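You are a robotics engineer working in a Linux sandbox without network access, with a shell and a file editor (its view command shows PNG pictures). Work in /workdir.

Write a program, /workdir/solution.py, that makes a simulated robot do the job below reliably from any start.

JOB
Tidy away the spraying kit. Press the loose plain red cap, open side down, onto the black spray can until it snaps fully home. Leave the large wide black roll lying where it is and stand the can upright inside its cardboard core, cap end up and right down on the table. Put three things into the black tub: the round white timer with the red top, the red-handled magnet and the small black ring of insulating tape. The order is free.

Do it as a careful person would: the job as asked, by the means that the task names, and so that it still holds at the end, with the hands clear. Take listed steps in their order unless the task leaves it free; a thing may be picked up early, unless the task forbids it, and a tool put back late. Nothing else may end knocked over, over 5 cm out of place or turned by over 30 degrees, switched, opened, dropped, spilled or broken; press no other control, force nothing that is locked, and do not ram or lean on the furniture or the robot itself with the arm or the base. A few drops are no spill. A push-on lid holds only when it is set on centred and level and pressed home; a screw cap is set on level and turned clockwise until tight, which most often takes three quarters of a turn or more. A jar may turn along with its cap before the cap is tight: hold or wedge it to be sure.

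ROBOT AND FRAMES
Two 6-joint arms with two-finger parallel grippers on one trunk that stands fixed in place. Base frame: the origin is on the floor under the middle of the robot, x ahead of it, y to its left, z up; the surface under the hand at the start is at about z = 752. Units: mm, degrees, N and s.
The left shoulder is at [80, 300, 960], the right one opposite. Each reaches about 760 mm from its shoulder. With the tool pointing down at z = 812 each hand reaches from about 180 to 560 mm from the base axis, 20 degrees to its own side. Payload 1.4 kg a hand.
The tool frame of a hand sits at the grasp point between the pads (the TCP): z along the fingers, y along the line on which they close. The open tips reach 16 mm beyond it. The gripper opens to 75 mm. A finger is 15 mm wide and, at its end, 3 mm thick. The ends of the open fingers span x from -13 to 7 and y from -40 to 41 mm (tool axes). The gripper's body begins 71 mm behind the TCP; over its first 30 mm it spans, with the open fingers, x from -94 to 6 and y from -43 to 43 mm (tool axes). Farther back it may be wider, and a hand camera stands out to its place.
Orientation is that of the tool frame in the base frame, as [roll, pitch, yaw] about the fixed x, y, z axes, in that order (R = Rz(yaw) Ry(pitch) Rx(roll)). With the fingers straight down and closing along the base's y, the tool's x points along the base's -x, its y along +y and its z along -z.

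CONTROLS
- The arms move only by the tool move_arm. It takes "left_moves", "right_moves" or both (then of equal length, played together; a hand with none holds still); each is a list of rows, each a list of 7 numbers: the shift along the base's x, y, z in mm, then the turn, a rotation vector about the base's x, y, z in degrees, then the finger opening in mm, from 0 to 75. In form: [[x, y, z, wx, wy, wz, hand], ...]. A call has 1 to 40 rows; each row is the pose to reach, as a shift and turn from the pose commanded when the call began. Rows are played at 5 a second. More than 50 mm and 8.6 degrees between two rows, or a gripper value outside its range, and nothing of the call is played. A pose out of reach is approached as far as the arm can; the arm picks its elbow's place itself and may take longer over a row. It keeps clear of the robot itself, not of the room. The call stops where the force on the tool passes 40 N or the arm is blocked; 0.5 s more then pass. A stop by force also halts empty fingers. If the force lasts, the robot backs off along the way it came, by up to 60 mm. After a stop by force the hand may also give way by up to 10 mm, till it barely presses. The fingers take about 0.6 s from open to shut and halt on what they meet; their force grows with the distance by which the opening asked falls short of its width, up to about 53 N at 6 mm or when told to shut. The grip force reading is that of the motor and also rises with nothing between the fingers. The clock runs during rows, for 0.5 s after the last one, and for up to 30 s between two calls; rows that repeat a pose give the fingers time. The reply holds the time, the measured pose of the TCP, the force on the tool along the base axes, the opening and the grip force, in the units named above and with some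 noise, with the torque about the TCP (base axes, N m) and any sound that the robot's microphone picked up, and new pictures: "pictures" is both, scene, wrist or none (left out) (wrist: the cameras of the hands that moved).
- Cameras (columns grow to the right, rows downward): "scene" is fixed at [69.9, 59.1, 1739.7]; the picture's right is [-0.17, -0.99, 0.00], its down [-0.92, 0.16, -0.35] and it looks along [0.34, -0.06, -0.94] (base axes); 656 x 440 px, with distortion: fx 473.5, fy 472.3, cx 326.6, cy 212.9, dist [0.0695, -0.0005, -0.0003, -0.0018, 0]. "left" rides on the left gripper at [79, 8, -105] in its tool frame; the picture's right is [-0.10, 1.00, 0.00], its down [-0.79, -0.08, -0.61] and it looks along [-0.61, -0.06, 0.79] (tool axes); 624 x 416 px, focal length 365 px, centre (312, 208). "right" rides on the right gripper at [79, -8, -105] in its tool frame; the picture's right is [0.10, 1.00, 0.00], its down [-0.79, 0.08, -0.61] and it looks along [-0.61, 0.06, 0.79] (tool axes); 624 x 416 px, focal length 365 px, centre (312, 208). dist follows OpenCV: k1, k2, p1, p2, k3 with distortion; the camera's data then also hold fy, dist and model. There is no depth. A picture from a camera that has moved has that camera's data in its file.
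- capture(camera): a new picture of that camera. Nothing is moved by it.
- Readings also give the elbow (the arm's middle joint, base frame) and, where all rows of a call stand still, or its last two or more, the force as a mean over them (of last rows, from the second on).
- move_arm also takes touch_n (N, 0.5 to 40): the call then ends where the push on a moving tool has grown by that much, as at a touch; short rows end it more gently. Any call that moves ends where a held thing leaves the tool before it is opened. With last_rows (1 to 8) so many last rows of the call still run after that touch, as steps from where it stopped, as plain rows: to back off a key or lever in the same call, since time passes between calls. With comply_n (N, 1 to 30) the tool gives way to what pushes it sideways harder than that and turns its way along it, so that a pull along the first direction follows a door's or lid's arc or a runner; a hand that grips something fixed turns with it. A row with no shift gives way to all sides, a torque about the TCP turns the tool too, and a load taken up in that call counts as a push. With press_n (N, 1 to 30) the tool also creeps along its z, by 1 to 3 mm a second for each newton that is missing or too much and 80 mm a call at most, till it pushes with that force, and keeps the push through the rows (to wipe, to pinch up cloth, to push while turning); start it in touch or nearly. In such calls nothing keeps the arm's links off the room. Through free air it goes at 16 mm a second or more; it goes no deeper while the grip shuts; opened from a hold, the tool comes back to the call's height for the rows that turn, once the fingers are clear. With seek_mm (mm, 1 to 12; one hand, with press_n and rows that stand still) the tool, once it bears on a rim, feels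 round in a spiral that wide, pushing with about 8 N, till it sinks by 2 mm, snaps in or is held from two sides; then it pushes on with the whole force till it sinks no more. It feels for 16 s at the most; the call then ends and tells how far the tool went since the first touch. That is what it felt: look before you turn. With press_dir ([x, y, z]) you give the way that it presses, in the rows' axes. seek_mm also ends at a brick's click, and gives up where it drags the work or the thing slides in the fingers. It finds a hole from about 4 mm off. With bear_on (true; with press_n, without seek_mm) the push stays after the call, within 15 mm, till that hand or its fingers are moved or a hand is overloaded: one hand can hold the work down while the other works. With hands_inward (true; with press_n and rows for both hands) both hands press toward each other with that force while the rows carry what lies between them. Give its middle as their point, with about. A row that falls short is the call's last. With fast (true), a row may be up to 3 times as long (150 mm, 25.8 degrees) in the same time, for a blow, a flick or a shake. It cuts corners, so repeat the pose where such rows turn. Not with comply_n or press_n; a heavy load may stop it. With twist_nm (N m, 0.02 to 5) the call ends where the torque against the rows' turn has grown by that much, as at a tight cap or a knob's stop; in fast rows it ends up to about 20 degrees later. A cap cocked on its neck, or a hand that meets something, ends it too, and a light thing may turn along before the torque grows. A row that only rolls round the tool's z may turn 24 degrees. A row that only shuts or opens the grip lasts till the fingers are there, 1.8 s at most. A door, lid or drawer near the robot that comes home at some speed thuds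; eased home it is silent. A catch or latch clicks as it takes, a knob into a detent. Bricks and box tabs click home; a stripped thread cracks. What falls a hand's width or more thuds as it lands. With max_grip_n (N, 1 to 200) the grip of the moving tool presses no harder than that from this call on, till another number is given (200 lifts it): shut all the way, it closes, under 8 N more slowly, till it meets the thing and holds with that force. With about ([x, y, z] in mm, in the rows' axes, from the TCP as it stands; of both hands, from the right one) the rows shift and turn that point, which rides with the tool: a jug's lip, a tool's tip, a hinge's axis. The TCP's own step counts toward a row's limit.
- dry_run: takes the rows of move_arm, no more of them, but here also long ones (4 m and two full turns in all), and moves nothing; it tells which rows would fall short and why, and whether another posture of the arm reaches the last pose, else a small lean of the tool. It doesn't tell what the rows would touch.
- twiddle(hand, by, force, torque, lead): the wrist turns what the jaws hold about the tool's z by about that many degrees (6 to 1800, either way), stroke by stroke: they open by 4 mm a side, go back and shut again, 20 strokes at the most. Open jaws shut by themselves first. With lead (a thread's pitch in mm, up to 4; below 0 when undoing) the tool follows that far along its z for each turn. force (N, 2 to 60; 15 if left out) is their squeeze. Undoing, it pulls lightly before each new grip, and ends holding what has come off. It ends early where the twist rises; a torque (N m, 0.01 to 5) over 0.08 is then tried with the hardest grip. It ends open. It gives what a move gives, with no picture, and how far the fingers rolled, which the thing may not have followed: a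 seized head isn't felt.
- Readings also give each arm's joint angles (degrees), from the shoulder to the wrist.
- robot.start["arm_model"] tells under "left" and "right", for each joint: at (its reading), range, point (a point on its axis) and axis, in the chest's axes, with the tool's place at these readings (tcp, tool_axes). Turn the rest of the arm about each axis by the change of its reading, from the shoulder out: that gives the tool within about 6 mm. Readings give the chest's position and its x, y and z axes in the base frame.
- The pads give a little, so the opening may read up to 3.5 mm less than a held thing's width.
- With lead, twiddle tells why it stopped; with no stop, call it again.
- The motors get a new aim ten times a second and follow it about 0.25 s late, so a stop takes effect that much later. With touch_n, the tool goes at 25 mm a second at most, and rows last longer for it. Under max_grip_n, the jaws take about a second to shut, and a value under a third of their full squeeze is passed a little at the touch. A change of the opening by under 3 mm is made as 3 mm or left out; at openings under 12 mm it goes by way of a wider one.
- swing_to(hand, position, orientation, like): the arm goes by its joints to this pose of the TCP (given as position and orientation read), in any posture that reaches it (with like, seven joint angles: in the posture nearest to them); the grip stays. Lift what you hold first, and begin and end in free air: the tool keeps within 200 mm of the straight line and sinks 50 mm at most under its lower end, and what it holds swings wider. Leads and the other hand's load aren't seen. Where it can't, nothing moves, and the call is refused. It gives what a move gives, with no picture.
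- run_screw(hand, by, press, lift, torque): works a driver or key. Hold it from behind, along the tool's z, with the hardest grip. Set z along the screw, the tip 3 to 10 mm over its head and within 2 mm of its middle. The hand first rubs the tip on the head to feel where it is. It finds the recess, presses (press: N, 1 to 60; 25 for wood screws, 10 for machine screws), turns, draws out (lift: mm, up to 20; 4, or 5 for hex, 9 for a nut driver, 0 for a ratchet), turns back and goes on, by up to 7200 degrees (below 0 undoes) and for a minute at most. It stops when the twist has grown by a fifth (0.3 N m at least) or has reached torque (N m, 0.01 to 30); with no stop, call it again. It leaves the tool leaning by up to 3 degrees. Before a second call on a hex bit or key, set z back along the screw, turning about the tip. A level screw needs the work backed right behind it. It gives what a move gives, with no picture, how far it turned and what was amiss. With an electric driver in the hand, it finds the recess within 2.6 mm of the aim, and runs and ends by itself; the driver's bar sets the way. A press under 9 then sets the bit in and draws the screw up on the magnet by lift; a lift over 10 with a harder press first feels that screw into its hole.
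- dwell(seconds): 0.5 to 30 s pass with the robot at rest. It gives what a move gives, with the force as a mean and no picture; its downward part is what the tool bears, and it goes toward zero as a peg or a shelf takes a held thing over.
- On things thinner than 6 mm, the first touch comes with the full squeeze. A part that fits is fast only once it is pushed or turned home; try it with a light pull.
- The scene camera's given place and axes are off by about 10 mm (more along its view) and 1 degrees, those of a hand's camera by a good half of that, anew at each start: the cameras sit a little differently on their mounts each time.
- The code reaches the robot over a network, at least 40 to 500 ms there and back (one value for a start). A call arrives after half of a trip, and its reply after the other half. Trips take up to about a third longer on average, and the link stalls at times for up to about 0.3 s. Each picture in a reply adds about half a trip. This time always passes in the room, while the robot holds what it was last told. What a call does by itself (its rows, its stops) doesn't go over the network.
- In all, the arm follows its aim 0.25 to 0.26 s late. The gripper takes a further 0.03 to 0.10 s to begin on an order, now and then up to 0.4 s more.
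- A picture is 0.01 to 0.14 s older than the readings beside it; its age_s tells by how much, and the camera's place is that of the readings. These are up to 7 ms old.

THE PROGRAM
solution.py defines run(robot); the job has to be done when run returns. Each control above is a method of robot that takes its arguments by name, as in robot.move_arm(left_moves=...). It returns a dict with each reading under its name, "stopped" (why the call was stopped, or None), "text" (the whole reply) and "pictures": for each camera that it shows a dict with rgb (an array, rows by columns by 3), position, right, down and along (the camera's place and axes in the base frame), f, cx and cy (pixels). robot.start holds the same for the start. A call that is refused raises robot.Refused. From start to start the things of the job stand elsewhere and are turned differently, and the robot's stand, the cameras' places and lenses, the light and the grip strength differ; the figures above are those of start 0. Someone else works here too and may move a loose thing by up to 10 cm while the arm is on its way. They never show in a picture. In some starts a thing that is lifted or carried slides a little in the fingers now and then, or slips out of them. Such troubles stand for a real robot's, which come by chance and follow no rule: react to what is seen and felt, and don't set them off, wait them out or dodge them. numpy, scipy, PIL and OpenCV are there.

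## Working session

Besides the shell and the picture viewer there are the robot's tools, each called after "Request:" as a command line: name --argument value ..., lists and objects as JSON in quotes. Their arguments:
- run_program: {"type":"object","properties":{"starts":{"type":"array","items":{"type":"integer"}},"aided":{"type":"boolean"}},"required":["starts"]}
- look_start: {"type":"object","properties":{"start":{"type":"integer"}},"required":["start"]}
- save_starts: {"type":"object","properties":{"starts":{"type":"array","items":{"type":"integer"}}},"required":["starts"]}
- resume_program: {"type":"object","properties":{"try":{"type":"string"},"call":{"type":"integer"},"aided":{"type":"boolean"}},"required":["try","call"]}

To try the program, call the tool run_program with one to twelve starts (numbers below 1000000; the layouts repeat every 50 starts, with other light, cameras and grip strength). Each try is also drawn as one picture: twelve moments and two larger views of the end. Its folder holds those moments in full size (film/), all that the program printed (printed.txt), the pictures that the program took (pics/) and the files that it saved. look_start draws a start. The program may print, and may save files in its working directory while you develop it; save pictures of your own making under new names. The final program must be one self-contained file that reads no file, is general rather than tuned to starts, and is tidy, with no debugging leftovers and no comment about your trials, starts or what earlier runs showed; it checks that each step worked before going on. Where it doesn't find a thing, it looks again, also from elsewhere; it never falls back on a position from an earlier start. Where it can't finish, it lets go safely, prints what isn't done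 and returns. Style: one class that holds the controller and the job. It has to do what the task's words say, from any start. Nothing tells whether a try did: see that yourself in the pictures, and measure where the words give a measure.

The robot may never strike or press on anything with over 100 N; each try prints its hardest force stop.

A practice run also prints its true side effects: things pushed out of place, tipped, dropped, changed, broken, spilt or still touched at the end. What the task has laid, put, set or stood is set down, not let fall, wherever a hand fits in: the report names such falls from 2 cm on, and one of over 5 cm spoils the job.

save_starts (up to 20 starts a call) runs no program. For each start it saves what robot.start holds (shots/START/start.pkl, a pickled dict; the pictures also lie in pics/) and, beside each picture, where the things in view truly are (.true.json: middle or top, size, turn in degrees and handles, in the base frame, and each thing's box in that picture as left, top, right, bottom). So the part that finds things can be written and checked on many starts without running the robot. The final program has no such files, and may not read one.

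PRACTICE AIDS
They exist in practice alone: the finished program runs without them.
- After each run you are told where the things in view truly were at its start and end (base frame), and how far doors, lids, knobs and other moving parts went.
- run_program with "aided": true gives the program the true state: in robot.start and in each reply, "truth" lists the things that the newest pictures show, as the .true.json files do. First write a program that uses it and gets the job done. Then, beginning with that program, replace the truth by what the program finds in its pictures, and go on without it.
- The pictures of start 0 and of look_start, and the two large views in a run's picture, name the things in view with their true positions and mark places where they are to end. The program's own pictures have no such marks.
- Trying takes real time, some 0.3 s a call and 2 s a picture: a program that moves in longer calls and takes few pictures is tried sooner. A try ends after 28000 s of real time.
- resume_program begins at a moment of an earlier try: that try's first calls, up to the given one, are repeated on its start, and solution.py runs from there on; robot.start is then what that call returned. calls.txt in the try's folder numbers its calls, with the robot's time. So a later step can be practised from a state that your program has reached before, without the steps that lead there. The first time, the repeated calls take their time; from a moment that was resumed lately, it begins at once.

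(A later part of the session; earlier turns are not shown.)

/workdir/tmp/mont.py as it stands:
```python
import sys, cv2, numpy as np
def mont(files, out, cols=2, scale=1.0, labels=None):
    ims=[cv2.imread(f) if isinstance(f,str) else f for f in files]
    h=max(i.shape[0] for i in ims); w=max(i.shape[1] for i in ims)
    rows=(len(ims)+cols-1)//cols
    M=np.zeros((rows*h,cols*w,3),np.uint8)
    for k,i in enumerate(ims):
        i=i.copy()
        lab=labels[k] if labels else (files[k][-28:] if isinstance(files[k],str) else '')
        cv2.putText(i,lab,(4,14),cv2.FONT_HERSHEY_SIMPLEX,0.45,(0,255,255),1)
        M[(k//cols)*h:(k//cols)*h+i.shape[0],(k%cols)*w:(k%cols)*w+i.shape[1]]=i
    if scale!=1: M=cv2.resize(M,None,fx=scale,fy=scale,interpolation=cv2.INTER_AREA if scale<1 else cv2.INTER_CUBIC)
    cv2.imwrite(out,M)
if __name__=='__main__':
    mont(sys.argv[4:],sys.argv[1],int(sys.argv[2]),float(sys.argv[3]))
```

```bash
cd /workdir && sed -n 1,290p src/p3.py
```

```text
    def reach(self, hand, grasp, position, opening, lift, solids, memo):
        """The best heading for a grasp of a thing at this position, with a score; None if there is none."""
        key = (hand, grasp.tool.tobytes(), position.tobytes(), opening)
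        if key not in memo:
            if (hand, opening) not in memo:
                memo[hand, opening] = hand_balls(hand, opening, self.mounts[hand])
            best = None
            for swing in sorted(range(-96, 97, 12), key=abs):
                if best and best.score >= AMPLE - 0.05 * abs(swing) - best.strain:
                    break
                heading = bearing(hand, position) + swing
                tool = yawed(position, heading) @ grasp.tool
                ease = joint_room(self.posture(hand, tool))
                ease = ease > 5 and min(ease, joint_room(self.posture(hand, raised(tool, lift))))
                gap = ease > 5 and self.room(hand, tool, memo[hand, opening], solids)
                if gap >= 3:
                    strain = 0.25 * max(0, 22 - ease)
                    score = min(gap, AMPLE) - 0.05 * abs(swing) - strain
                    if not best or score > best.score:
                        best = Record(heading=heading, score=score, gap=gap, strain=strain * (swing == 0))
            memo[key] = best
        return memo[key]

    def plan_move(self, name, source, spots, solids, memo):
        """The best hand, grasp and headings for carrying a thing from source, or from nowhere, to one of the spots."""
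        best = None
        ways = [(self.load.grasp, self.load.hand)] if self.load else itertools.product(grasps(name), SIDE)
        for grasp, hand in ways if spots else ():
            if best and best.score >= AMPLE - grasp.cost - spots[0].cost:
                break
            take = Record(score=AMPLE) if source is None else self.reach(hand, grasp, source, grasp.take, grasp.lift, solids, memo)
            for spot in spots if take else ():
                if best and best.score >= take.score - grasp.cost - spot.cost:
                    break
                slack = (0, 0, 8 * (spot.host == "tub"))
                leave = self.reach(hand, grasp, spot.position + slack, grasp.leave, spot.lift - slack[2], solids, memo)
                score = leave and min(take.score, leave.score) - grasp.cost - spot.cost
                if leave and (not best or score > best.score):
                    best = Record(name=name, hand=hand, grasp=grasp, source=source, take=take, spot=spot,
                                  leave=leave, score=score)
        return best

    def spot_on(self, host, offset, lift, cost=0.0):
        """A place to put a thing, tied to the thing that is to carry it."""
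        offset = np.array(offset, float)
        return Record(host=host, offset=offset, lift=lift, cost=cost,
                      position=carry(self.place_of(host), offset) if host else offset)

    def goal_spots(self, name):
        """Where a thing is to end, best first."""
        if name == "cap":
            return [self.spot_on("can", (0, 0, CAP_SEAT), 50)]
        if name == "can":
            return [self.spot_on("roll", (0, 0, 0), 75)]
        inside = {other: thing.base[:3, 3] for other, thing in self.stowed.items()}
        radius, spots = SHAPES[name].radius, []
        if name != "tape" and "tape" in inside:
            top = inside["tape"] + (0, 0, SHAPES["tape"].height)
            offsets = [(top + (x, y, 0), math.hypot(x, y) / 3 + 6 * (name == "magnet"))
                       for x, y, _ in box((-6, 0, 6), (-6, 0, 6), (0,))]
        else:
            offsets = []
        # The floor holds two of the things with ease, so the timer goes onto the flat ring.
        for x, y, z in box(range(-48, 49, 8), range(-16, 17, 8), (TUB_FLOOR,)):
            if inside or abs(x) >= (40 if name == "magnet" else 16):
                offsets.append((np.array([x, y, z]), 6 * (name == "timer")))
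        for offset, cost in offsets:
            gaps = [73 - abs(offset[0]) - radius, 46 - abs(offset[1]) - radius]
            gaps += [math.dist(offset[:2], place[:2]) - radius - SHAPES[other].radius for other, place in inside.items()
                     if place[2] + SHAPES[other].height > offset[2] + 5]
            if min(gaps) > 1:
                spots.append(self.spot_on("tub", offset, 98 - offset[2], cost + max(0, 11 - min(gaps))))
        return sorted(spots, key=lambda spot: spot.cost)

    def first_spots(self):
        """The spots for the magnet in the empty tub, rated also by the room that they leave for the ring."""
        spots = self.goal_spots("magnet")
        for end in (-1, 1):
            self.stowed["magnet"] = Record(shape=SHAPES["magnet"], base=pose((42 * end, 0, TUB_FLOOR)))
            ring = self.plan_move("tape", None, self.goal_spots("tape"), self.solids(LOOSE), {})
            del self.stowed["magnet"]
            for spot in spots:
                spot.cost += (spot.offset[0] * end > 0) * (1.5 * max(0, 7 - ring.score) if ring else 30)
        return sorted(spots, key=lambda spot: spot.cost)

    def can_take(self, name, position, solids):
        """Whether some hand has room to take a thing from this position."""
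        memo = {}
        ways = (self.reach(hand, grasp, position, grasp.take, grasp.lift, solids, memo) for grasp in grasps(name) for hand in SIDE)
        return any(way and way.score > 5 for way in ways)

    def table_spots(self, name, solids):
        """Free places on the cloth for putting a thing down meanwhile, the roomiest first."""
        places = self.spare_spots
        gaps = self.clutter_gap(places)
        for shape, to_shape in solids:
            gaps = np.minimum(gaps, distance(shape, shape.shadow, carry(to_shape, places)))
        gaps, spots = gaps - SHAPES[name].radius, []
        for i in np.argsort(-gaps):
            if gaps[i] > 12 and all(math.dist(places[i], spot.position) > 45 for spot in spots):
                spots.append(self.spot_on(None, places[i], 30, 0.1 * max(0, 45 - gaps[i])))
        return spots

    def plan(self, name):
        """The next move for a thing: to its goal, or to a place on the table from where that goes better."""
        solids, memo = self.solids([name]), {}
        goals = self.first_spots() if name == "magnet" and not self.stowed else self.goal_spots(name)
        if not self.plan_move(name, None, goals, solids, memo):
            return None
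        source = self.place_of(name)[:3, 3]
        best = self.plan_move(name, source, goals, solids, memo)
        if self.relays[name] < 3 and not (best and best.score > AMPLE - 6):
            for spot in self.table_spots(name, solids):
                first = self.plan_move(name, source, [spot], solids, memo)
                second = first and self.plan_move(name, spot.position, goals, solids, memo)
                if second:
                    detour = math.dist(source, spot.position) + math.dist(spot.position, second.spot.position)
                    first.score = min(first.score + 2, second.score) - 2 - 0.003 * detour - 3 * self.relays[name]
                    best = first if not best or first.score > best.score else best
        return best

    def lane_gap(self, lane, name, placed):
        """The gap between a thing and the balls that the tub and the hand sweep in a slide."""
        shape = self.things[name].shape
        return (distance(shape, shape.shadow, carry(inverse(placed), lane[:, :3])) - lane[:, 3]).min()

    def movable(self):
        return [name for name in (*LOOSE, "cap", "can") if name in self.things and not self.is_done(name)]

    def plan_slide(self, ends):
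        """The best hand, pinch and end for sliding the tub, of these ends with their costs."""
        tub, movable = self.place_of("tub"), self.movable()
        solids, fixed = self.solids(movable), self.solids([*movable, "tub"])
        skin = np.column_stack([SHAPES["tub"].skin, np.zeros(len(SHAPES["tub"].skin))])
        plans = []
        for hand in SIDE:
            balls, options, chosen = hand_balls(hand, 28, self.mounts[hand]), [], []
            farthest = max([tub] + [end for end, _ in ends], key=lambda end: math.dist(end[:3, 3], arm_foot(hand)))
            for pinch in pinches():
                ease = joint_room(self.posture(hand, farthest @ pinch.tool))
                gap = ease > 3 and self.room(hand, tub @ pinch.tool, balls, solids)
                if gap > 3:
                    options.append((min(gap, 8) - pinch.cost - 0.3 * max(0, 22 - ease), pinch))
            for score, pinch in sorted(options, key=lambda option: -option[0]):
                if len(chosen) < 8 and all(apart(pinch.tool, other.tool) > 15 for other in chosen):
                    chosen.append(pinch)
                    swept = np.vstack([skin, np.column_stack([carry(pinch.tool, balls[:, :3]), balls[:, 3]])])
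                    plans += [self.judge_slide(hand, pinch, end, swept, fixed, score - cost) for end, cost in ends]
        return max(filter(None, plans), key=lambda plan: plan.score, default=None)

    def judge_slide(self, hand, pinch, end, swept, fixed, score):
        """Rates one way of sliding the tub; None if it is out of reach or something is in the way for good."""
        tub = self.place_of("tub")
        frames = [blend(tub, end, share) for share in np.linspace(0, 1, step_count(tub, end, 20, 5) + 1)]
        if min(joint_room(self.posture(hand, frame @ pinch.tool)) for frame in frames) < 3:
            return None
        lane = np.array([np.column_stack([carry(frame, swept[:, :3]), swept[:, 3]]) for frame in frames])
        gaps = [self.clutter_gap(lane.reshape(-1, 4)).reshape(len(frames), -1) + 8]
        gaps += [distance(shape, shape.shadow, carry(to_shape, lane[..., :3])) for shape, to_shape in fixed]
        gaps = np.minimum((np.array(gaps) - swept[:, 3]).min(2), AMPLE)
        squeeze = (np.minimum(gaps[:, 0], gaps[:, -1] if self.tub_home is not None else AMPLE) - gaps.min(1)).max()
        if squeeze > 7:
            return None
        lane = lane.reshape(-1, 4)
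        blockers = [name for name in self.movable() if self.lane_gap(lane, name, self.place_of(name)) < AMPLE]
        return Record(name="tub", hand=hand, grasp=pinch, end=end, lane=lane, blockers=blockers,
                      score=score - 0.5 * squeeze - 3 * len(blockers))

    def plan_fetch(self):
        """A slide that brings the tub near enough for a hand to reach its floor."""
        tub, ends = self.place_of("tub"), []
        for hand, swing, (span, cost) in itertools.product(SIDE, range(-12, 13, 2), ((600, 4), (575, 1), (550, 0))):
            heading = yawed((*arm_foot(hand)[:2], TABLE), bearing(hand, tub[:3, 3]) + swing)
            end = shifted(tub, carry(heading, np.array([span, 0, 0])) - tub[:3, 3])
            ends.append((end, cost + apart(tub, end) / 25 + 3 * (apart(tub, end) > TUB_HOME - 5)))
        return self.plan_slide(sorted(ends, key=lambda entry: entry[1])[:45])

    def plan_return(self):
        """A slide that takes the tub back to where it stood, or nearly."""
        tub, home = self.place_of("tub"), self.tub_home
        plans = [self.plan_slide([(shifted(home, (tub - home)[:3, 3] * short / apart(tub, home)), short / 4)])
                 for short in (10, 22, 33)]
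        return max(filter(None, plans), key=lambda plan: plan.score, default=None)

    def plan_clearing(self, slide):
        """A move that takes a thing out of the way of a slide, or from where it can't be taken afterwards."""
        for name in sorted(self.movable(), key=lambda name: name not in slide.blockers):
            solids, source = self.solids([name]), self.place_of(name)[:3, 3]
            later = self.solids([name, "tub"]) + [(SHAPES["tub"], inverse(slide.end))]
            if name not in slide.blockers and (name not in LOOSE or self.can_take(name, source, later)):
                continue
            spots = [spot for spot in self.table_spots(name, solids)
                     if self.lane_gap(slide.lane, name, pose(spot.position)) > 28 and self.can_take(name, spot.position, later)]
            if name == "can" and self.snapped and self.lane_gap(slide.lane, name, self.place_of("roll")) > AMPLE:
                spots = self.goal_spots(name) + [Record(**{**vars(spot), "cost": spot.cost + 6}) for spot in spots]
            plan = self.relays[name] < 5 and self.plan_move(name, source, spots, solids, {})
            if plan:
                return plan
        return None

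    def viewpoint(self, hand, name, near):
        """A pose close to near from which the hand's camera sees most of a thing."""
        picture = self.newest[hand][0]
        picture = Record(**{**vars(picture), "free": np.ones_like(picture.free)})
        self.mask_hand(picture, hand)
        balls, solids, best = self.balls(hand), self.solids(), (0, None)
        places = {other: self.place_of(other) for other in self.things}
        turn = yawed((0, 0, 0), yaw_of(near))
        offsets = box((0, -40, -80, -130, -190, -250, -310), (0, -60, 60, -130, 130), (0, 30, 60, 110))
        for offset in sorted(offsets, key=np.linalg.norm):
            tool, cost = shifted(near, carry(turn, np.array(offset))), np.linalg.norm(offset) / 700
            if best[0] < 1 - cost and joint_room(self.posture(hand, tool)) > 4 and self.room(hand, tool, balls, solids, True) > 22:
                if self.load:
                    places[self.load.name] = tool @ self.load.grip
                camera = tool @ self.mounts[hand]
                edges_at = self.edge_finder(picture, camera, name, self.things[name].shape, places)
                edges_at(inverse(camera) @ places[name])
                best = max(best, (edges_at.share - cost, tool), key=lambda entry: entry[0])
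        return best[1]

    # ------------------------------------------------------------------------------- surveying

    def missing(self):
        return [name for name in NAMES if name not in {**self.things, **self.stowed} and not (name == "cap" and self.capped)]

    def find_missing(self, picture, view, least):
        """Searches a picture for the things whose place isn't known."""
        for name in self.missing():
            shape = SHAPES["capped can" if name == "can" and self.capped else name]
            yaws = yaw_of(self.lost.get(name, pose())) + np.arange(-84, 90, 12) if name == "tub" else [0]
            rests = [yawed((0, 0, 0), yaw) for yaw in yaws]
            found = self.search(picture, view, name, shape, rests)
            if name == "cap" and "timer" not in self.things:
                found = self.sort_red_discs(picture, view, found)
            if found and found[0].score > least * SURE[name]:
                self.accept(view, name, shape, found[0])

    def sort_red_discs(self, picture, view, found):
        """Of the cap and the timer's top, the cap is the wider one and is red down to the table."""
        discs = [disc for disc in self.search(picture, view, "timer", SHAPES["timer"], [pose()]) if disc.score > 0.5]
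        pairs = [(cap, disc) for cap in found for disc in discs if apart(cap.placed, disc.placed) < 30]
        if len(discs) < 2:
            return []
        pairs.sort(key=lambda pair: pair[1].score - pair[0].score - 2 * pair[1].fit.swell)
        return [cap for cap, _ in pairs]

    def map_clutter(self, picture, view):
        """Marks what else is on the table, and the bare cloth between the things of the job."""
        to_camera = inverse(self.camera(view))
        known = ~picture.free
        for name, thing in self.things.items():
            known |= cover(picture, carry(to_camera @ self.place_of(name), thing.shape.skin), picture.focal[0] / 70)
        grey = cv2.GaussianBlur(picture.rgb.mean(2), (0, 0), 1)
        slope = np.hypot(cv2.Sobel(grey, -1, 1, 0), cv2.Sobel(grey, -1, 0, 1)) / 8
        rough = ((slope > 0.045 * (grey + 0.3)) | (grey < 0.3)) & ~known
        cells = np.array(box(*map(range, MAP_CELLS), (0,))) * MAP_CELL + (*MAP_CORNER, TABLE)
        pixels = project(picture, carry(to_camera, cells)).reshape(*MAP_CELLS, 2)
        clutter = look_up(rough.astype(np.float32), pixels) > 0.4
        self.open_table = cv2.distanceTransform((~clutter).astype(np.uint8), cv2.DIST_L2, 5) * MAP_CELL
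        hull = cv2.convexHull(np.array([self.place_of(name)[:2, 3] for name in self.things], np.float32))
        cells = cells.reshape(*MAP_CELLS, 3)[::3, ::3][in_view(picture, pixels)[::3, ::3]]
        self.spare_spots = cells[[cv2.pointPolygonTest(hull, tuple(cell[:2]), True) > -25 for cell in cells]]
        self.trace("map", clutter)

    def in_tub(self, placed):
        return "tub" in self.things and (np.abs(carry(inverse(self.place_of("tub")), placed[:3, 3])[:2]) < (80, 52)).all()

    def survey(self):
        """Draws the arms back and brings the places of all things up to date."""
        for swings, least in (((0, 0), 1), ((40, 0), 1), ((0, 40), 1), ((0, -45), 1), ((0, 0), 0.75)):
            for hand, swing in zip(SIDE, swings):
                self.park(hand, swing)
            for name, seen in self.look("scene").items():
                if seen is False:
                    self.lose(name)
            self.find_missing(*self.newest["scene"], least)
            if not self.missing():
                break
        for name in set(LOOSE) & set(self.lost) - {*self.stowed, self.load and self.load.name}:
            placed = self.place_of(name) if name in self.things else self.lost[name]
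            if self.in_tub(placed):
                self.stow(name, pose((*placed[:2, 3], min(placed[2, 3], TABLE + 22))))
        if self.open_table is None and len(self.things) > 2:
            self.map_clutter(*self.newest["scene"])
        for hand in SIDE:
            self.park(hand)

    def calibrate(self, hand, targets):
        """Looks at the things from a few high poses, which tells how the arm's readings are off."""
```

```bash
cd /workdir && sed -n 290,570p src/p3.py; cat src/dbg.py; cat tmp/sub.py tmp/st.py
```

```text
        """Looks at the things from a few high poses, which tells how the arm's readings are off."""
        if hand in self.calibrated:
            return
        centre = np.mean(targets, axis=0)
        for target, swing, tilt, span in ((centre, 0, 0, 330), (targets[0], 25, 15, 340), (targets[-1], -25, 5, 300)):
            aims = [leaning(target, bearing(hand, target) + swing, lean) for lean in range(tilt, 40, 5)]
            tools = [shifted(aim, carry(yawed((0, 0, 0), yaw_of(aim)), np.array([-back, 0, TABLE + 270 - target[2]])))
                     for back in range(span - 230, 450, 40) for aim in aims]
            tool = next((tool for tool in tools if joint_room(self.posture(hand, tool)) > 8 and tool[0, 3] > 180), None)
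            if tool is not None:
                self.travel(hand, tool)
                self.look(hand)
        if sum(view.source == hand for view, _, _ in self.sightings) < 3:
            raise RuntimeError(f"the {hand} camera shows too little")
        self.calibrated.add(hand)

    # -------------------------------------------------------------------------------- handling

    def confirm(self, hand, name, thorough=True):
        """Makes sure that a thing is still there; where the hand's camera can't tell, by the scene camera."""
        self.note(name, self.place_of(name), loose=3, sunk=self.things[name].sunk)
        seen = self.look(hand)
        if seen[name] is None and thorough and self.mishaps[self.working_on] < 3:
            seen[name] = self.look("scene")[name]
        if seen[name] is False:
            raise RuntimeError(f"the {name} is no longer where it was")
        return seen

    def inspect(self, hand, name, near):
        """Looks at a thing from a place where it shows well."""
        tool = self.viewpoint(hand, name, near)
        if tool is not None:
            self.travel(hand, tool)
            self.confirm(hand, name)

    def grip(self, hand, name, grasp, held):
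        """Closes the fingers on a thing. held() gives the thing's pose, turned as the grasp needs it."""
        hover = raised(held() @ grasp.tool, grasp.lift)
        if self.room(hand, hover, self.balls(hand), self.solids()) < AMPLE:
            self.set_fingers(hand, grasp.take)
        self.travel(hand, hover)
        self.confirm(hand, name)
        self.set_fingers(hand, grasp.take)
        self.settle(hand, raised(held() @ grasp.tool, grasp.lift), 4)
        if self.lower(hand, raised(held() @ grasp.tool, 2)) > 7:
            raise RuntimeError(f"the {hand} hand met something on its way down to the {name}")
        self.confirm(hand, name, thorough=False)
        self.settle(hand, held() @ grasp.tool, 2.2)
        self.set_fingers(hand, 0, SQUEEZE[name])
        width = self.readings[f"{hand}_opening"]
        if not -6 < width - grasp.width < 7:
            raise RuntimeError(f"the fingers closed to {width:.0f} mm on the {name}")
        grip = inverse(self.tool(hand)) @ held()
        grip[1, 3] = inverse(grasp.tool)[1, 3]
        self.load = Record(hand=hand, name=name, grasp=grasp, grip=grip, width=width, shaky=False)

    def let_go(self, placed, lift, loose=3):
        """Opens the fingers, takes the thing to stand there, and lifts them clear."""
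        load, self.load = self.load, None
        self.borne[load.hand] = 0
        self.note(load.name, placed, loose, sunk=0.5 if placed[2, 3] < TABLE + 1 else 3)
        self.set_fingers(load.hand, load.grasp.leave)
        clear = placed[2, 3] + self.things[load.name].shape.height + 35 - self.tool(load.hand)[2, 3]
        self.lift(load.hand, max(clear, lift))

    def set_down(self):
        """Lowers what is held, by feel, onto the table below and lets go of it."""
        hand, name = self.load.hand, self.load.name
        height = carry(self.place_of(name), self.things[name].shape.skin)[:, 2].min() - TABLE
        self.lower(hand, raised(self.tool(hand), -height - 1), within=6)
        self.glide(hand, self.tool(hand), bear=0)
        self.let_go(pose((*self.place_of(name)[:2, 3], TABLE)), 30, loose=6)

    def take(self, plan):
        """Grips a thing and lifts it a little. If it doesn't sit as it should, it is put back."""
        hand, name = plan.hand, plan.name
        self.grip(hand, name, plan.grasp, lambda: yawed(self.place_of(name)[:3, 3], plan.take.heading))
        start, grip = self.tool(hand), self.load.grip
        if WEIGHT[name] > 1:
            self.glide(hand, raised(start, 2), bear=WEIGHT[name])
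        self.glide(hand, raised(start, 30), pace=15, bear=WEIGHT[name])
        if (not self.look(hand)[name] or apart(grip, self.load.grip) > 14) and self.mishaps[name] < 3:
            self.set_down()
            raise RuntimeError(f"the {name} has slid in the fingers")

    def carry_out(self, plan):
        """Takes a thing, unless it is held already, and sets it down at its spot."""
        self.trace("plan", plan)
        hand, name, spot = plan.hand, plan.name, plan.spot
        self.relays[name] += spot.host is None
        if not self.load:
            self.take(plan)

        def meant():
            return yawed(carry(self.place_of(spot.host), spot.offset) if spot.host else spot.position, plan.leave.heading)

        def goal(height=0):
            return raised(meant(), height) @ inverse(self.load.grip)

        if spot.host:
            self.inspect(hand, spot.host, goal(spot.lift))
        self.travel(hand, goal(spot.lift))
        seen = self.confirm(hand, spot.host) if spot.host else self.look(hand)
        if spot.host and not seen[name] and self.mishaps[name] < 3:
            self.load.shaky = True
            raise RuntimeError(f"the {name} has slid in the fingers")
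        self.settle(hand, goal(spot.lift), 4)
        balls, solids = hand_balls(hand, plan.grasp.leave, self.mounts[hand]), self.solids()
        short = next((short for short in (-1, 2, 5, 8) if self.room(hand, goal(short), balls, solids) > 2), 10)
        short = 3 if spot.host == "can" else short
        for offset in (0, 6, -6) if spot.host == "roll" else (0,):
            aside = carry(yawed((0, 0, 0), plan.leave.heading), np.array([offset, 0, 0]))
            if offset:
                self.lift(hand, 20)
                self.settle(hand, shifted(goal(spot.lift), aside), 3)
            above = short + self.lower(hand, shifted(goal(short), aside), within=2 if spot.host in ("can", "roll") else 3)
            if above < 14 or self.load.shaky:
                break
        else:
            self.load.shaky = self.mishaps[name] % 2 == 1
            raise RuntimeError(f"the {name} met something on its way down")
        if spot.host == "can":
            self.set_fingers(hand, 0, 24)
            self.press(hand)
        elif WEIGHT[name] > 1:
            self.glide(hand, self.tool(hand), bear=0)
        self.let_go(shifted(meant(), (self.place_of(name) - meant())[:3, 3] * (1, 1, 0)), spot.lift)
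        if self.look(hand)[name] is False and spot.host != "can":
            self.lose(name)
        elif spot.host == "tub":
            self.stow(name, self.place_of(name))
        elif spot.host == "can":
            self.capped = True
            del self.things["cap"]
            self.note("can", self.place_of("can"), loose=3, shape=SHAPES["capped can"])

    def stow(self, name, placed):
        """From now on a thing goes with the tub."""
        self.things.pop(name, None)
        self.stowed[name] = Record(shape=SHAPES[name], base=inverse(self.place_of("tub")) @ placed)

    def press(self, hand):
        """Presses straight down, harder and harder until the cap is heard to snap, and eases off again."""
        seat = self.tool(hand)
        for force in (9, 15, 20, 25, 30, 34):
            if self.snapped or self.miss(hand, seat, rise=0) > 8:
                break
            self.glide(hand, raised(seat, self.tool(hand)[2, 3] - seat[2, 3]), bear=-force)
        self.glide(hand, raised(seat, self.tool(hand)[2, 3] - seat[2, 3]), bear=0)

    def push_cap(self):
        """Presses the cap home from above with the shut fingers."""
        self.mishaps["cap"] += 1
        self.working_on = "cap"
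        grasp = Record(tool=leaning((-1, 0, CAP_SEAT + 51 + 17), 0, 12))
        solids, position = self.solids(["can"]), self.place_of("can")[:3, 3]
        ways = [(self.reach(hand, grasp, position, 24, 30, solids, {}), hand) for hand in SIDE]
        ways = [(way.score + 5 * (hand in self.calibrated), way.heading, hand) for way, hand in ways if way]
        if not ways:
            raise RuntimeError("no hand can press on the cap")
        _, heading, hand = max(ways)
        self.calibrate(hand, [position])
        self.travel(hand, raised(yawed(position, heading) @ grasp.tool, 35))
        self.confirm(hand, "can")
        self.set_fingers(hand, 24)
        self.lower(hand, raised(yawed(self.place_of("can")[:3, 3], heading) @ grasp.tool, 4))
        self.press(hand)
        self.lift(hand, 40)

    def slide(self, plan):
        """Slides the tub by its rim."""
        self.trace("slide", plan)
        hand, pinch = plan.hand, plan.grasp
        self.relays["tub"] += 1
        self.grip(hand, "tub", pinch, lambda: self.place_of("tub"))
        if self.tub_home is None:
            self.tub_home = self.place_of("tub")
        start, end = self.tool(hand), raised(plan.end @ inverse(self.load.grip), 2)
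        for share in np.linspace(0, 1, step_count(start, end, 20, 5) + 1)[1:]:
            self.glide(hand, blend(start, end, share), pace=12)
        self.settle(hand, end, 4)
        self.put_tub_down()
        self.confirm(hand, "tub", thorough=False)

    def put_tub_down(self):
        placed = self.place_of("tub")
        self.let_go(yawed((*placed[:2, 3], TABLE), yaw_of(placed)), 40, loose=6)

    # ------------------------------------------------------------------------------------- job

    def is_done(self, name):
        if name == "cap":
            return self.capped and self.snapped
        if name == "can":
            return self.capped and {"can", "roll"} <= set(self.things) and apart(*map(self.place_of, ("can", "roll"))) < 12
        if name == "tub":
            return self.tub_home is None or name in self.things and apart(self.place_of(name), self.tub_home) < TUB_HOME
        return name in self.stowed

    def plan_for(self, name):
        """The next move toward getting a thing where it is to end; None if there is none."""
        if name in ("cap", "can"):
            return self.plan(name)
        span = min(math.dist(self.place_of("tub")[:2, 3], arm_foot(hand)[:2]) for hand in SIDE)
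        slide = self.plan_return() if name == "tub" else span > 622 and self.relays["tub"] < 5 and self.plan_fetch()
        plan = slide and (self.plan_clearing(slide) or not slide.blockers and slide)
        return plan or name != "tub" and self.plan(name)

    def next_step(self):
        """Does one move of the job. False if there is none that can be done."""
        if self.load:
            name, solids = self.load.name, self.solids()
            ready = not self.load.shaky and self.mishaps[name] < 8 and HOSTS[name] in self.things and (name != "can" or self.snapped)
            plan = ready and self.plan_move(name, None, self.goal_spots(name), solids, {})
            plan = plan or self.plan_move(name, None, self.table_spots(name, solids), solids, {})
            if plan:
                self.carry_out(plan)
            return bool(plan)
        if self.capped and not self.snapped and self.mishaps["cap"] < 6 and "can" in self.things:
            self.push_cap()
            return True
        for name, host in HOSTS.items():
            if self.is_done(name) or not {name, host} <= set(self.things) or name == "can" and not self.snapped:
                continue
            plan = self.mishaps[name] < 8 and self.plan_for(name)
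            if not plan:
                continue
            self.working_on = plan.name
            if plan.hand not in self.calibrated:
                self.calibrate(plan.hand, [self.place_of(plan.name)[:3, 3], self.place_of(host)[:3, 3]])
                hand, plan = plan.hand, self.plan_for(name)
                if not plan or plan.hand != hand:
                    return True
            if plan.name == "tub":
                self.slide(plan)
            else:
                self.carry_out(plan)
            return True
        return False

    def back_off(self):
        """After a mishap, lets go of what isn't properly held and lifts the hand clear."""
        hand = self.active
        if self.load and self.load.name == "tub":
            self.put_tub_down()
        elif not self.load and self.openings[hand] == 0:
            self.set_fingers(hand, min(75, self.readings[f"{hand}_opening"] + 14))
        for height in (90, 60, 30):
            if joint_room(self.posture(hand, raised(self.tool(hand), height))) > 1:
                self.lift(hand, height)
                break

    def run(self):
        troubled = False
        for _ in range(40):
            try:
                if troubled:
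                    self.back_off()
                troubled = False
                self.survey()
                if not self.next_step():
                    break
            except (RuntimeError, self.robot.Refused) as trouble:
                print(f"{trouble}; looking again")
                self.trace("TROUBLE", trouble)
                self.mishaps[self.working_on] += 1
                troubled = True
                if self.mishaps[self.working_on] > 10:
                    break
        with contextlib.suppress(RuntimeError, self.robot.Refused):
            if self.load:
                self.set_down()
        print("not done:", [name for name in HOSTS if not self.is_done(name)])


def run(robot):
    Job(robot).run()


import os, pickle, time
np.set_printoptions(suppress=True, linewidth=200, precision=1)
TRUE = {'lid': 'cap', 'kitchen timer': 'timer', 'insulating tape': 'tape', 'duct tape': 'roll', 'pick-up magnet': 'magnet', 'spray can': 'can', 'plastic tub': 'tub'}


def overlay(picture, edges_at, placed, colour):
    if not hasattr(picture, 'drawn'):
        picture.drawn = np.ascontiguousarray(np.clip(215 * picture.rgb[..., ::-1] ** 0.8, 0, 255).astype(np.uint8))
        picture.drawn[~picture.free, 0] |= 64
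    share = edges_at.share
    for u, v in np.round(project(picture, carry(placed, edges_at(placed).points))).astype(int):
        picture.drawn[v, u] = colour
    edges_at.share = share


class Debug(Job):
    def __init__(self, robot):
        self.log = open('log.txt', 'w'); self.count = 0; self.t0 = time.time(); self.line = []; self.last = None
        super().__init__(robot)

    def say(self, *a):
        print('%5.1f' % self.readings['clock'], *a, file=self.log, flush=True)

    def trace(self, kind, *a):
        if kind in ('track', 'load'):
            source, name, share, fit, picture, edges_at, expected = a
            if share > 0.05:
                overlay(picture, edges_at, expected, (255, 0, 255))
                if fit: overlay(picture, edges_at, fit.placed, (0, 255, 0))
                self.line.append('%s %.1f/%.2f' % (name, share, fit.score if fit else 0) + (' d%s' % parts(inverse(self.load.grip) @ self.mounts[source] @ fit.placed) if kind == 'load' and fit else ''))
        elif kind == 'glide':
            hand, goal, reply = a; t = self.tool(hand)
            extra = [l[:70] for l in reply['text'].split('\n') if not l.startswith(('left', 'right', 'chest', 'move_arm', 'clock', 'stop')) or 'short' in l]
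            self.say('  g', hand[0], goal[:3, 3].round(), 'miss', np.r_[t[:3, 3] - goal[:3, 3], parts(inverse(goal) @ t)[3:]], 'F', reply[hand + '_wrist_force'], 'b%.0f' % self.borne[hand], 'o', reply[hand + '_opening'], (reply['stopped'] or '')[:60], *extra)
        elif kind == 'plan':
            p = a[0]; self.say('PLAN', p.name, p.hand, 'tilt %.0f' % np.degrees(np.arccos(-p.grasp.tool[2, 2])), 'at', p.grasp.tool[:3, 3], 'w', p.grasp.width, *([] if p.source is None else ['from', p.source.round(), 'hd %.0f gap %.0f' % (p.take.heading, p.take.gap)]), '->', p.spot.host, p.spot.offset.round(), 'hd %.0f gap %.0f' % (p.leave.heading, p.leave.gap), 'score %.1f' % p.score)
        elif kind == 'slide':
            p = a[0]; self.say('SLIDE', p.hand, 'tilt %.0f' % np.degrees(np.arccos(-p.grasp.tool[2, 2])), 'at', p.grasp.tool[:3, 3], 'from', self.place_of('tub')[:2, 3], 'to', p.end[:2, 3], 'score %.1f' % p.score)
        elif kind == 'map':
            im = np.dstack([a[0] * 255, np.minimum(self.open_table * 3, 255), a[0] * 0]).astype(np.uint8)
            for c in self.spare_spots: im[tuple(((c[:2] - MAP_CORNER) / MAP_CELL).astype(int))] = (0, 0, 255)
            cv2.imwrite('map.png', im[::-1, ::-1])
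        elif kind == 'search':
            self.say(kind, a[0], *['%d,%d:%.2f' % (*p, v) for p, v in a[1]])
        else:
            self.say(kind, *a)

    def look(self, source):
        self.line = []; before = dict(self.things); old = {n: self.place_of(n) for n in self.things}
        seen = super().look(source); self.count += 1; picture = self.newest[source][0]
        if hasattr(picture, 'drawn'): cv2.imwrite('v%02d_%s.jpg' % (self.count, source), picture.drawn, [cv2.IMWRITE_JPEG_QUALITY, 92])
        self.say('LOOK', self.count, source, '; '.join(self.line), 'MISSED' * (False in seen.values()), *[n for n, v in seen.items() if v is False], *['MOVED %s %s' % (n, (self.place_of(n) - old[n])[:3, 3]) for n in before if apart(old[n], self.place_of(n)) > 2 or self.things[n] is not before[n]])
        return seen

    def set_fingers(self, hand, opening, *a):
        super().set_fingers(hand, opening, *a)
        self.say('  fingers', hand[0], opening, '->', self.readings[hand + '_opening'], 'grip', self.readings[hand + '_grasp_force'])

    def survey(self):
        super().survey()
        self.say('SURVEY', {n: self.place_of(n)[:3, 3].round().astype(int).tolist() for n in self.things}, 'real %.0f cpu %.0f s, call %d' % (time.time() - self.t0, time.process_time(), self.robot.calls))
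        pickle.dump({k: v for k, v in vars(self).items() if k not in ('robot', 'log', 't0')}, open('state%d.pkl' % self.robot.calls, 'wb'))


class Counted:
    def __init__(self, robot):
        self.robot, self.start, self.calls = robot, robot.start, 0

    def __getattr__(self, name):
        if name == 'Refused':
            return self.robot.Refused
        def call(**kw):
            self.calls += 1; t = time.time(); r = getattr(self.robot, name)(**kw)
            with open('calls.pkl', 'ab') as f: pickle.dump((self.calls, name, kw, {k: v for k, v in r.items() if k != 'pictures'}, time.time() - t), f)
            return r
        return call


RESUME = None


def run(robot):
    robot = Counted(robot)
    if RESUME:
        state = pickle.load(open('/workdir/runs/%s/state%d.pkl' % RESUME, 'rb'))
        robot.start = {**robot.start, 'pictures': {hand: state['finger_shots'][hand][0] for hand in SIDE}}
        robot.calls = RESUME[1]
    job = Debug(robot)
    if RESUME:
        vars(job).update(state)
    job.run()
def sub(f, a, b):
    f='/workdir/src/'+f; s=open(f).read(); assert s.count(a)==1, (f,a,s.count(a)); open(f,'w').write(s.replace(a,b))
def between(f, a, b, new):
    f='/workdir/src/'+f; s=open(f).read(); i=s.index(a); j=s.index(b,i+1); open(f,'w').write(s[:i]+new+s[j:])
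import sys; sys.path.insert(0,'/workdir/tmp')
from t_plan import *
def st(run,call):
    s=int(run.split('start')[1]); S=pickle.load(open(f'/workdir/runs/{run}/state{call}.pkl','rb'))
    r=Fake(); r.start={**S['readings'],'pictures':{h:S['finger_shots'][h][0] for h in SIDE}}; J=Debug(r); vars(J).update(S); return J
```

```bash
cd /workdir && grep -n "LOOK\|TROUBLE\|PLAN\|SURVEY\|search" runs/013_start5/log.txt | cut -c1-230 | head -60; grep -n "TROUBLE" -B3 runs/013_start10/log.txt | cut -c1-230 | head -30; python tmp/mont.py tmp/m.png 2 1 runs/013_start5/v12_right.jpg runs/013_start5/v11_scene.jpg runs/013_start10/v08_left.jpg runs/013_start10/v10_left.jpg
```

```text
5:  5.0 LOOK 1 scene  
6:  5.0 search tub 472,-337:0.77 508,-328:0.39 463,-373:0.36 580,41:0.37
7:  5.0 search roll 395,-520:0.82 360,-400:0.17 835,30:0.22 815,60:0.22
8:  5.0 search cap 425,-185:0.82 585,-230:0.85 475,190:0.36 360,235:0.36
9:  5.0 search timer 425,-185:0.90 580,-230:0.89 500,450:0.38 600,340:0.36
10:  5.0 search timer 580,-230:0.89 595,340:0.36 495,450:0.37 390,355:0.35
11:  5.0 search tape 525,-120:0.87 230,-205:0.42 180,-155:0.32 840,-165:0.30
12:  5.0 search can 255,-210:0.57 685,-115:0.30 860,150:0.32 790,30:0.32
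13:  5.0 search magnet 140,-465:0.50 350,245:0.40 455,95:0.39 455,145:0.28
16:  5.0 SURVEY {'tub': [471, -341, 750], 'roll': [391, -521, 750], 'cap': [420, -186, 750], 'timer': [578, -232, 750], 'tape': [524, -122, 750], 'can': [259, -208, 750], 'magnet': [141, -462, 750]} real 23 cpu 10 s, call 3
18: 16.3 LOOK 2 right roll 0.1/0.00; cap 1.0/0.88; timer 0.9/0.87; tape 1.0/0.90; tub 0.8/0.70; can 0.9/0.76; roll 0.3/0.81  MOVED tub [-4.3  2.8  0.1] MOVED roll [-3.1  1.8  0. ] MOVED cap [-3.8  3.2 -0. ] MOVED timer [-3.2  3.8 
20: 19.5 LOOK 3 right cap 1.0/0.88; timer 0.8/0.87; tape 1.0/0.91; tub 0.4/0.77; can 0.4/0.59  MOVED roll [-3.3  0.6  0. ] MOVED timer [ 1.6 -2.6 -0.1] MOVED tape [ 3.4 -1.5 -0.1] MOVED can [2.2 3.3 0.1] MOVED magnet [-2.3  4.6 -0
22: 23.1 LOOK 4 right roll 0.6/0.88; cap 0.6/0.88; timer 1.0/0.88; tape 1.0/0.89; tub 0.8/0.82; can 0.9/0.66  MOVED tub [8.2 0.9 0. ] MOVED roll [ 6.8  1.2 -0.1] MOVED cap [ 9.5  1.3 -0. ] MOVED timer [9.6 0.3 0. ] MOVED tape [10.
23: 23.1 PLAN cap right tilt 15 at [ 3.  0. 33.] w 64 from [ 428. -181.  750.] hd 18 gap 16 -> can [  0.   0. 147.] hd 26 gap 13 score 13.1
26: 28.1 LOOK 5 right cap 0.9/0.87; tape 1.0/0.90; tub 0.3/0.56 
32: 33.5 LOOK 6 right cap 0.8/0.84; tape 0.8/0.89; tub 0.2/0.00 
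35: 38.3 LOOK 7 right cap 0.7/0.85 d[ 1.4  0.1 -0.7  0.  -0.3 -0.1]; tub 0.3/0.59 
38: 43.7 LOOK 8 right cap 0.6/0.88 d[-0.4 -0.1  0.5 -0.1  0.5 -0.1]; roll 0.5/0.83; tub 0.4/0.84; can 1.0/0.60 
41: 47.9 LOOK 9 right cap 0.6/0.86 d[ 0.2  0.2 -0.1  0.5 -0.8 -0. ]; timer 0.6/0.83; tub 0.6/0.67; can 0.4/0.69 
55: 67.7 LOOK 10 right cap 1.0/0.88; timer 0.4/0.82; tape 1.0/0.90; tub 0.7/0.69; can 0.2/0.00  MOVED cap [-1.5 -0.8  1.1]
60: 71.7 LOOK 11 scene roll 1.0/0.84; timer 1.0/0.90; tape 1.0/0.87; tub 1.0/0.86; magnet 0.7/0.60; can 1.0/0.82 
63: 71.7 SURVEY {'tub': [478, -339, 750], 'roll': [394, -518, 750], 'timer': [589, -231, 750], 'tape': [536, -119, 750], 'can': [264, -200, 750], 'magnet': [146, -455, 750]} real 195 cpu 16 s, call 43
64: 71.7 PLAN magnet right tilt 0 at [ 3.  0. 52.] w 24 from [ 146. -455.  750.] hd -85 gap 15 -> tub [-40.   0.   3.] hd -8 gap 12 score 9.6
67: 97.7 LOOK 12 right roll 0.4/0.85; magnet 1.0/0.19 MISSED magnet
68: 97.7 TROUBLE the magnet is no longer where it was
75:106.7 LOOK 13 scene roll 1.0/0.84; timer 1.0/0.90; tape 1.0/0.87; tub 1.0/0.87; magnet 0.6/0.64; can 1.0/0.84 
78:106.7 SURVEY {'tub': [478, -339, 750], 'roll': [394, -518, 750], 'timer': [589, -231, 750], 'tape': [536, -119, 750], 'can': [263, -200, 750], 'magnet': [146, -455, 750]} real 279 cpu 37 s, call 51
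79:106.7 PLAN magnet right tilt 0 at [ 3.  0. 52.] w 24 from [ 146. -455.  750.] hd -85 gap 15 -> tub [-40.   0.   3.] hd -8 gap 12 score 9.5
83:130.8 LOOK 14 right roll 0.4/0.85; magnet 1.0/0.19 MISSED magnet
84:130.8 TROUBLE the magnet is no longer where it was
91:141.1 LOOK 15 scene roll 1.0/0.84; timer 1.0/0.90; tape 1.0/0.87; tub 1.0/0.87; magnet 0.7/0.59; can 1.0/0.85 
94:141.1 SURVEY {'tub': [478, -339, 750], 'roll': [394, -518, 750], 'timer': [589, -231, 750], 'tape': [536, -119, 750], 'can': [262, -200, 750], 'magnet': [146, -455, 750]} real 369 cpu 53 s, call 61
95:141.1 PLAN magnet right tilt 0 at [ 3.  0. 52.] w 24 from [ 146. -455.  750.] hd -85 gap 15 -> tub [-40.   0.   3.] hd -8 gap 12 score 9.5
99:163.1 LOOK 16 right roll 0.4/0.86; magnet 1.0/0.19 MISSED magnet
100:163.1 TROUBLE the magnet is no longer where it was
107:173.4 LOOK 17 scene roll 1.0/0.84; timer 1.0/0.90; tape 1.0/0.87; tub 1.0/0.86; magnet 0.8/0.60; can 0.9/0.87 
110:173.4 SURVEY {'tub': [478, -339, 750], 'roll': [394, -518, 750], 'timer': [589, -231, 750], 'tape': [536, -119, 750], 'can': [261, -200, 750], 'magnet': [146, -455, 750]} real 448 cpu 69 s, call 71
111:173.4 PLAN magnet right tilt 0 at [ 3.  0. 52.] w 24 from [ 146. -455.  750.] hd -85 gap 15 -> tub [-40.   0.   3.] hd -8 gap 12 score 9.5
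114:197.7 LOOK 18 right roll 0.4/0.86; magnet 1.0/0.18 MISSED magnet
115:197.7 TROUBLE the magnet is no longer where it was
122:206.7 LOOK 19 scene roll 1.0/0.84; timer 1.0/0.90; tape 1.0/0.87; tub 1.0/0.87; magnet 0.8/0.61; can 1.0/0.85 
125:206.7 SURVEY {'tub': [478, -339, 750], 'roll': [394, -518, 750], 'timer': [589, -231, 750], 'tape': [537, -119, 750], 'can': [260, -200, 750], 'magnet': [146, -455, 750]} real 533 cpu 87 s, call 79
126:206.7 PLAN magnet right tilt 0 at [ 3.  0. 52.] w 24 from [ 146. -455.  750.] hd -85 gap 15 -> tub [-40.   0.   3.] hd -8 gap 12 score 9.5
129:228.8 LOOK 20 right roll 0.4/0.86; magnet 1.0/0.19 MISSED magnet
130:228.8 TROUBLE the magnet is no longer where it was
137:238.0 LOOK 21 scene roll 1.0/0.84; timer 1.0/0.90; tape 1.0/0.87; tub 1.0/0.87; magnet 0.8/0.61; can 0.9/0.85 
140:238.0 SURVEY {'tub': [478, -339, 750], 'roll': [395, -518, 750], 'timer': [589, -231, 750], 'tape': [537, -119, 750], 'can': [260, -200, 750], 'magnet': [146, -455, 750]} real 632 cpu 104 s, call 87
141:238.0 PLAN magnet right tilt 0 at [ 3.  0. 52.] w 24 from [ 146. -455.  750.] hd -85 gap 15 -> tub [-40.   0.   3.] hd -8 gap 12 score 9.5
144:257.9 LOOK 22 right roll 0.4/0.86; magnet 1.0/0.19 MISSED magnet
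145:257.9 TROUBLE the magnet is no longer where it was
152:267.1 LOOK 23 scene roll 1.0/0.83; timer 1.0/0.90; tape 1.0/0.87; tub 1.0/0.86; magnet 0.8/0.60; can 1.0/0.86 
155:267.1 SURVEY {'tub': [478, -339, 750], 'roll': [395, -518, 750], 'timer': [589, -231, 750], 'tape': [537, -119, 750], 'can': [259, -200, 750], 'magnet': [146, -455, 750]} real 700 cpu 118 s, call 95
156:267.1 PLAN magnet right tilt 0 at [ 3.  0. 52.] w 24 from [ 146. -455.  750.] hd -85 gap 15 -> tub [-40.   0.   3.] hd -8 gap 12 score 9.5
159:296.8 LOOK 24 right roll 0.4/0.86; magnet 1.0/0.19 MISSED magnet
160:296.8 TROUBLE the magnet is no longer where it was
167:306.0 LOOK 25 scene roll 1.0/0.84; timer 1.0/0.90; tape 1.0/0.87; tub 1.0/0.87; magnet 0.8/0.59; can 0.9/0.86 
170:306.0 SURVEY {'tub': [478, -339, 750], 'roll': [395, -518, 750], 'timer': [589, -231, 750], 'tape': [537, -119, 750], 'can': [259, -200, 750], 'magnet': [146, -455, 750]} real 814 cpu 142 s, call 103
171:306.0 PLAN magnet right tilt 0 at [ 3.  0. 52.] w 24 from [ 146. -455.  750.] hd -85 gap 15 -> tub [-40.   0.   3.] hd -8 gap 12 score 9.5
174:335.6 LOOK 26 right roll 0.4/0.85; magnet 1.0/0.17 MISSED magnet
175:335.6 TROUBLE the magnet is no longer where it was
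37- 44.7   g l [488. 103. 889.] miss [ 1.7 -0.1  1.6 -0.1  0.  -0. ] F [-0.6, 0.2, -3.6] b0 o 62.6 
38- 48.4   g l [ 266.  -84. 1010.] miss [ 0.4  0.5 -1.7  0.1 -0.2 -0.1] F [-1.3, 4.7, -3.4] b0 o 62.6 
39- 48.4 LOOK 8 left cap 0.7/0.72 d[ 0.  -0.3  0.1 -0.7  0.2  0.3]; roll 1.0/0.79; tub 0.1/0.00; can 0.8/0.30 MISSED can
40: 48.4 TROUBLE the can is no longer where it was
--
49- 57.5 PLAN cap left tilt 40 at [-1.7  0.  33. ] w 64 -> can [  0.   0. 147.] hd -54 gap 14 score 6.4
50- 63.1   g l [ 265.  -82. 1010.] miss [ 1.4 -1.4  3.3 -0.2 -0.2  0.2] F [-3.2, 7.0, -3.3] b0 o 62.6 
51- 63.1 LOOK 10 left cap 0.7/0.72 d[ 0.1 -0.  -0.  -0.  -0.1 -0. ]; roll 1.0/0.79; can 0.7/0.34 MISSED can
52: 63.1 TROUBLE the can is no longer where it was
--
61- 72.2 PLAN cap left tilt 40 at [-1.7  0.  33. ] w 64 -> can [  0.   0. 147.] hd -54 gap 14 score 6.4
62- 78.3   g l [ 265.  -82. 1010.] miss [-0.1 -2.   0.2 -0.2 -0.2 -0.3] F [-1.6, 3.9, -1.8] b0 o 62.6 
63- 78.3 LOOK 12 left cap 0.7/0.74 d[-0.1  0.   0.  -0.1 -0.   0. ]; roll 1.0/0.80; can 0.8/0.32 MISSED can
64: 78.3 TROUBLE the can is no longer where it was
--
73- 87.6 PLAN cap left tilt 40 at [-1.7  0.  33. ] w 64 -> can [  0.   0. 147.] hd -54 gap 14 score 6.4
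74- 93.5   g l [ 265.  -82. 1010.] miss [ 0.9  1.  -0.3  0.  -0.2  0.3] F [-1.8, 4.2, -3.1] b0 o 62.6 
75- 93.5 LOOK 14 left cap 0.7/0.73 d[-0.  0. -0. -0. -0.  0.]; roll 1.0/0.79; can 0.8/0.32 MISSED can
76: 93.5 TROUBLE the can is no longer where it was
--
85-102.0 PLAN cap left tilt 40 at [-1.7  0.  33. ] w 64 -> can [  0.   0. 147.] hd -54 gap 14 score 6.4
86-107.5   g l [ 264.  -81. 1010.] miss [ 3.  -1.6  1.8 -0.  -0.7 -0.2] F [-1.5, 3.9, -1.9] b0 o 62.6 
87-107.5 LOOK 16 left cap 0.7/0.72 d[-0.   0.  -0.   0.1  0.  -0. ]; roll 1.0/0.79; can 0.7/0.32 MISSED can
88:107.5 TROUBLE the can is no longer where it was
```

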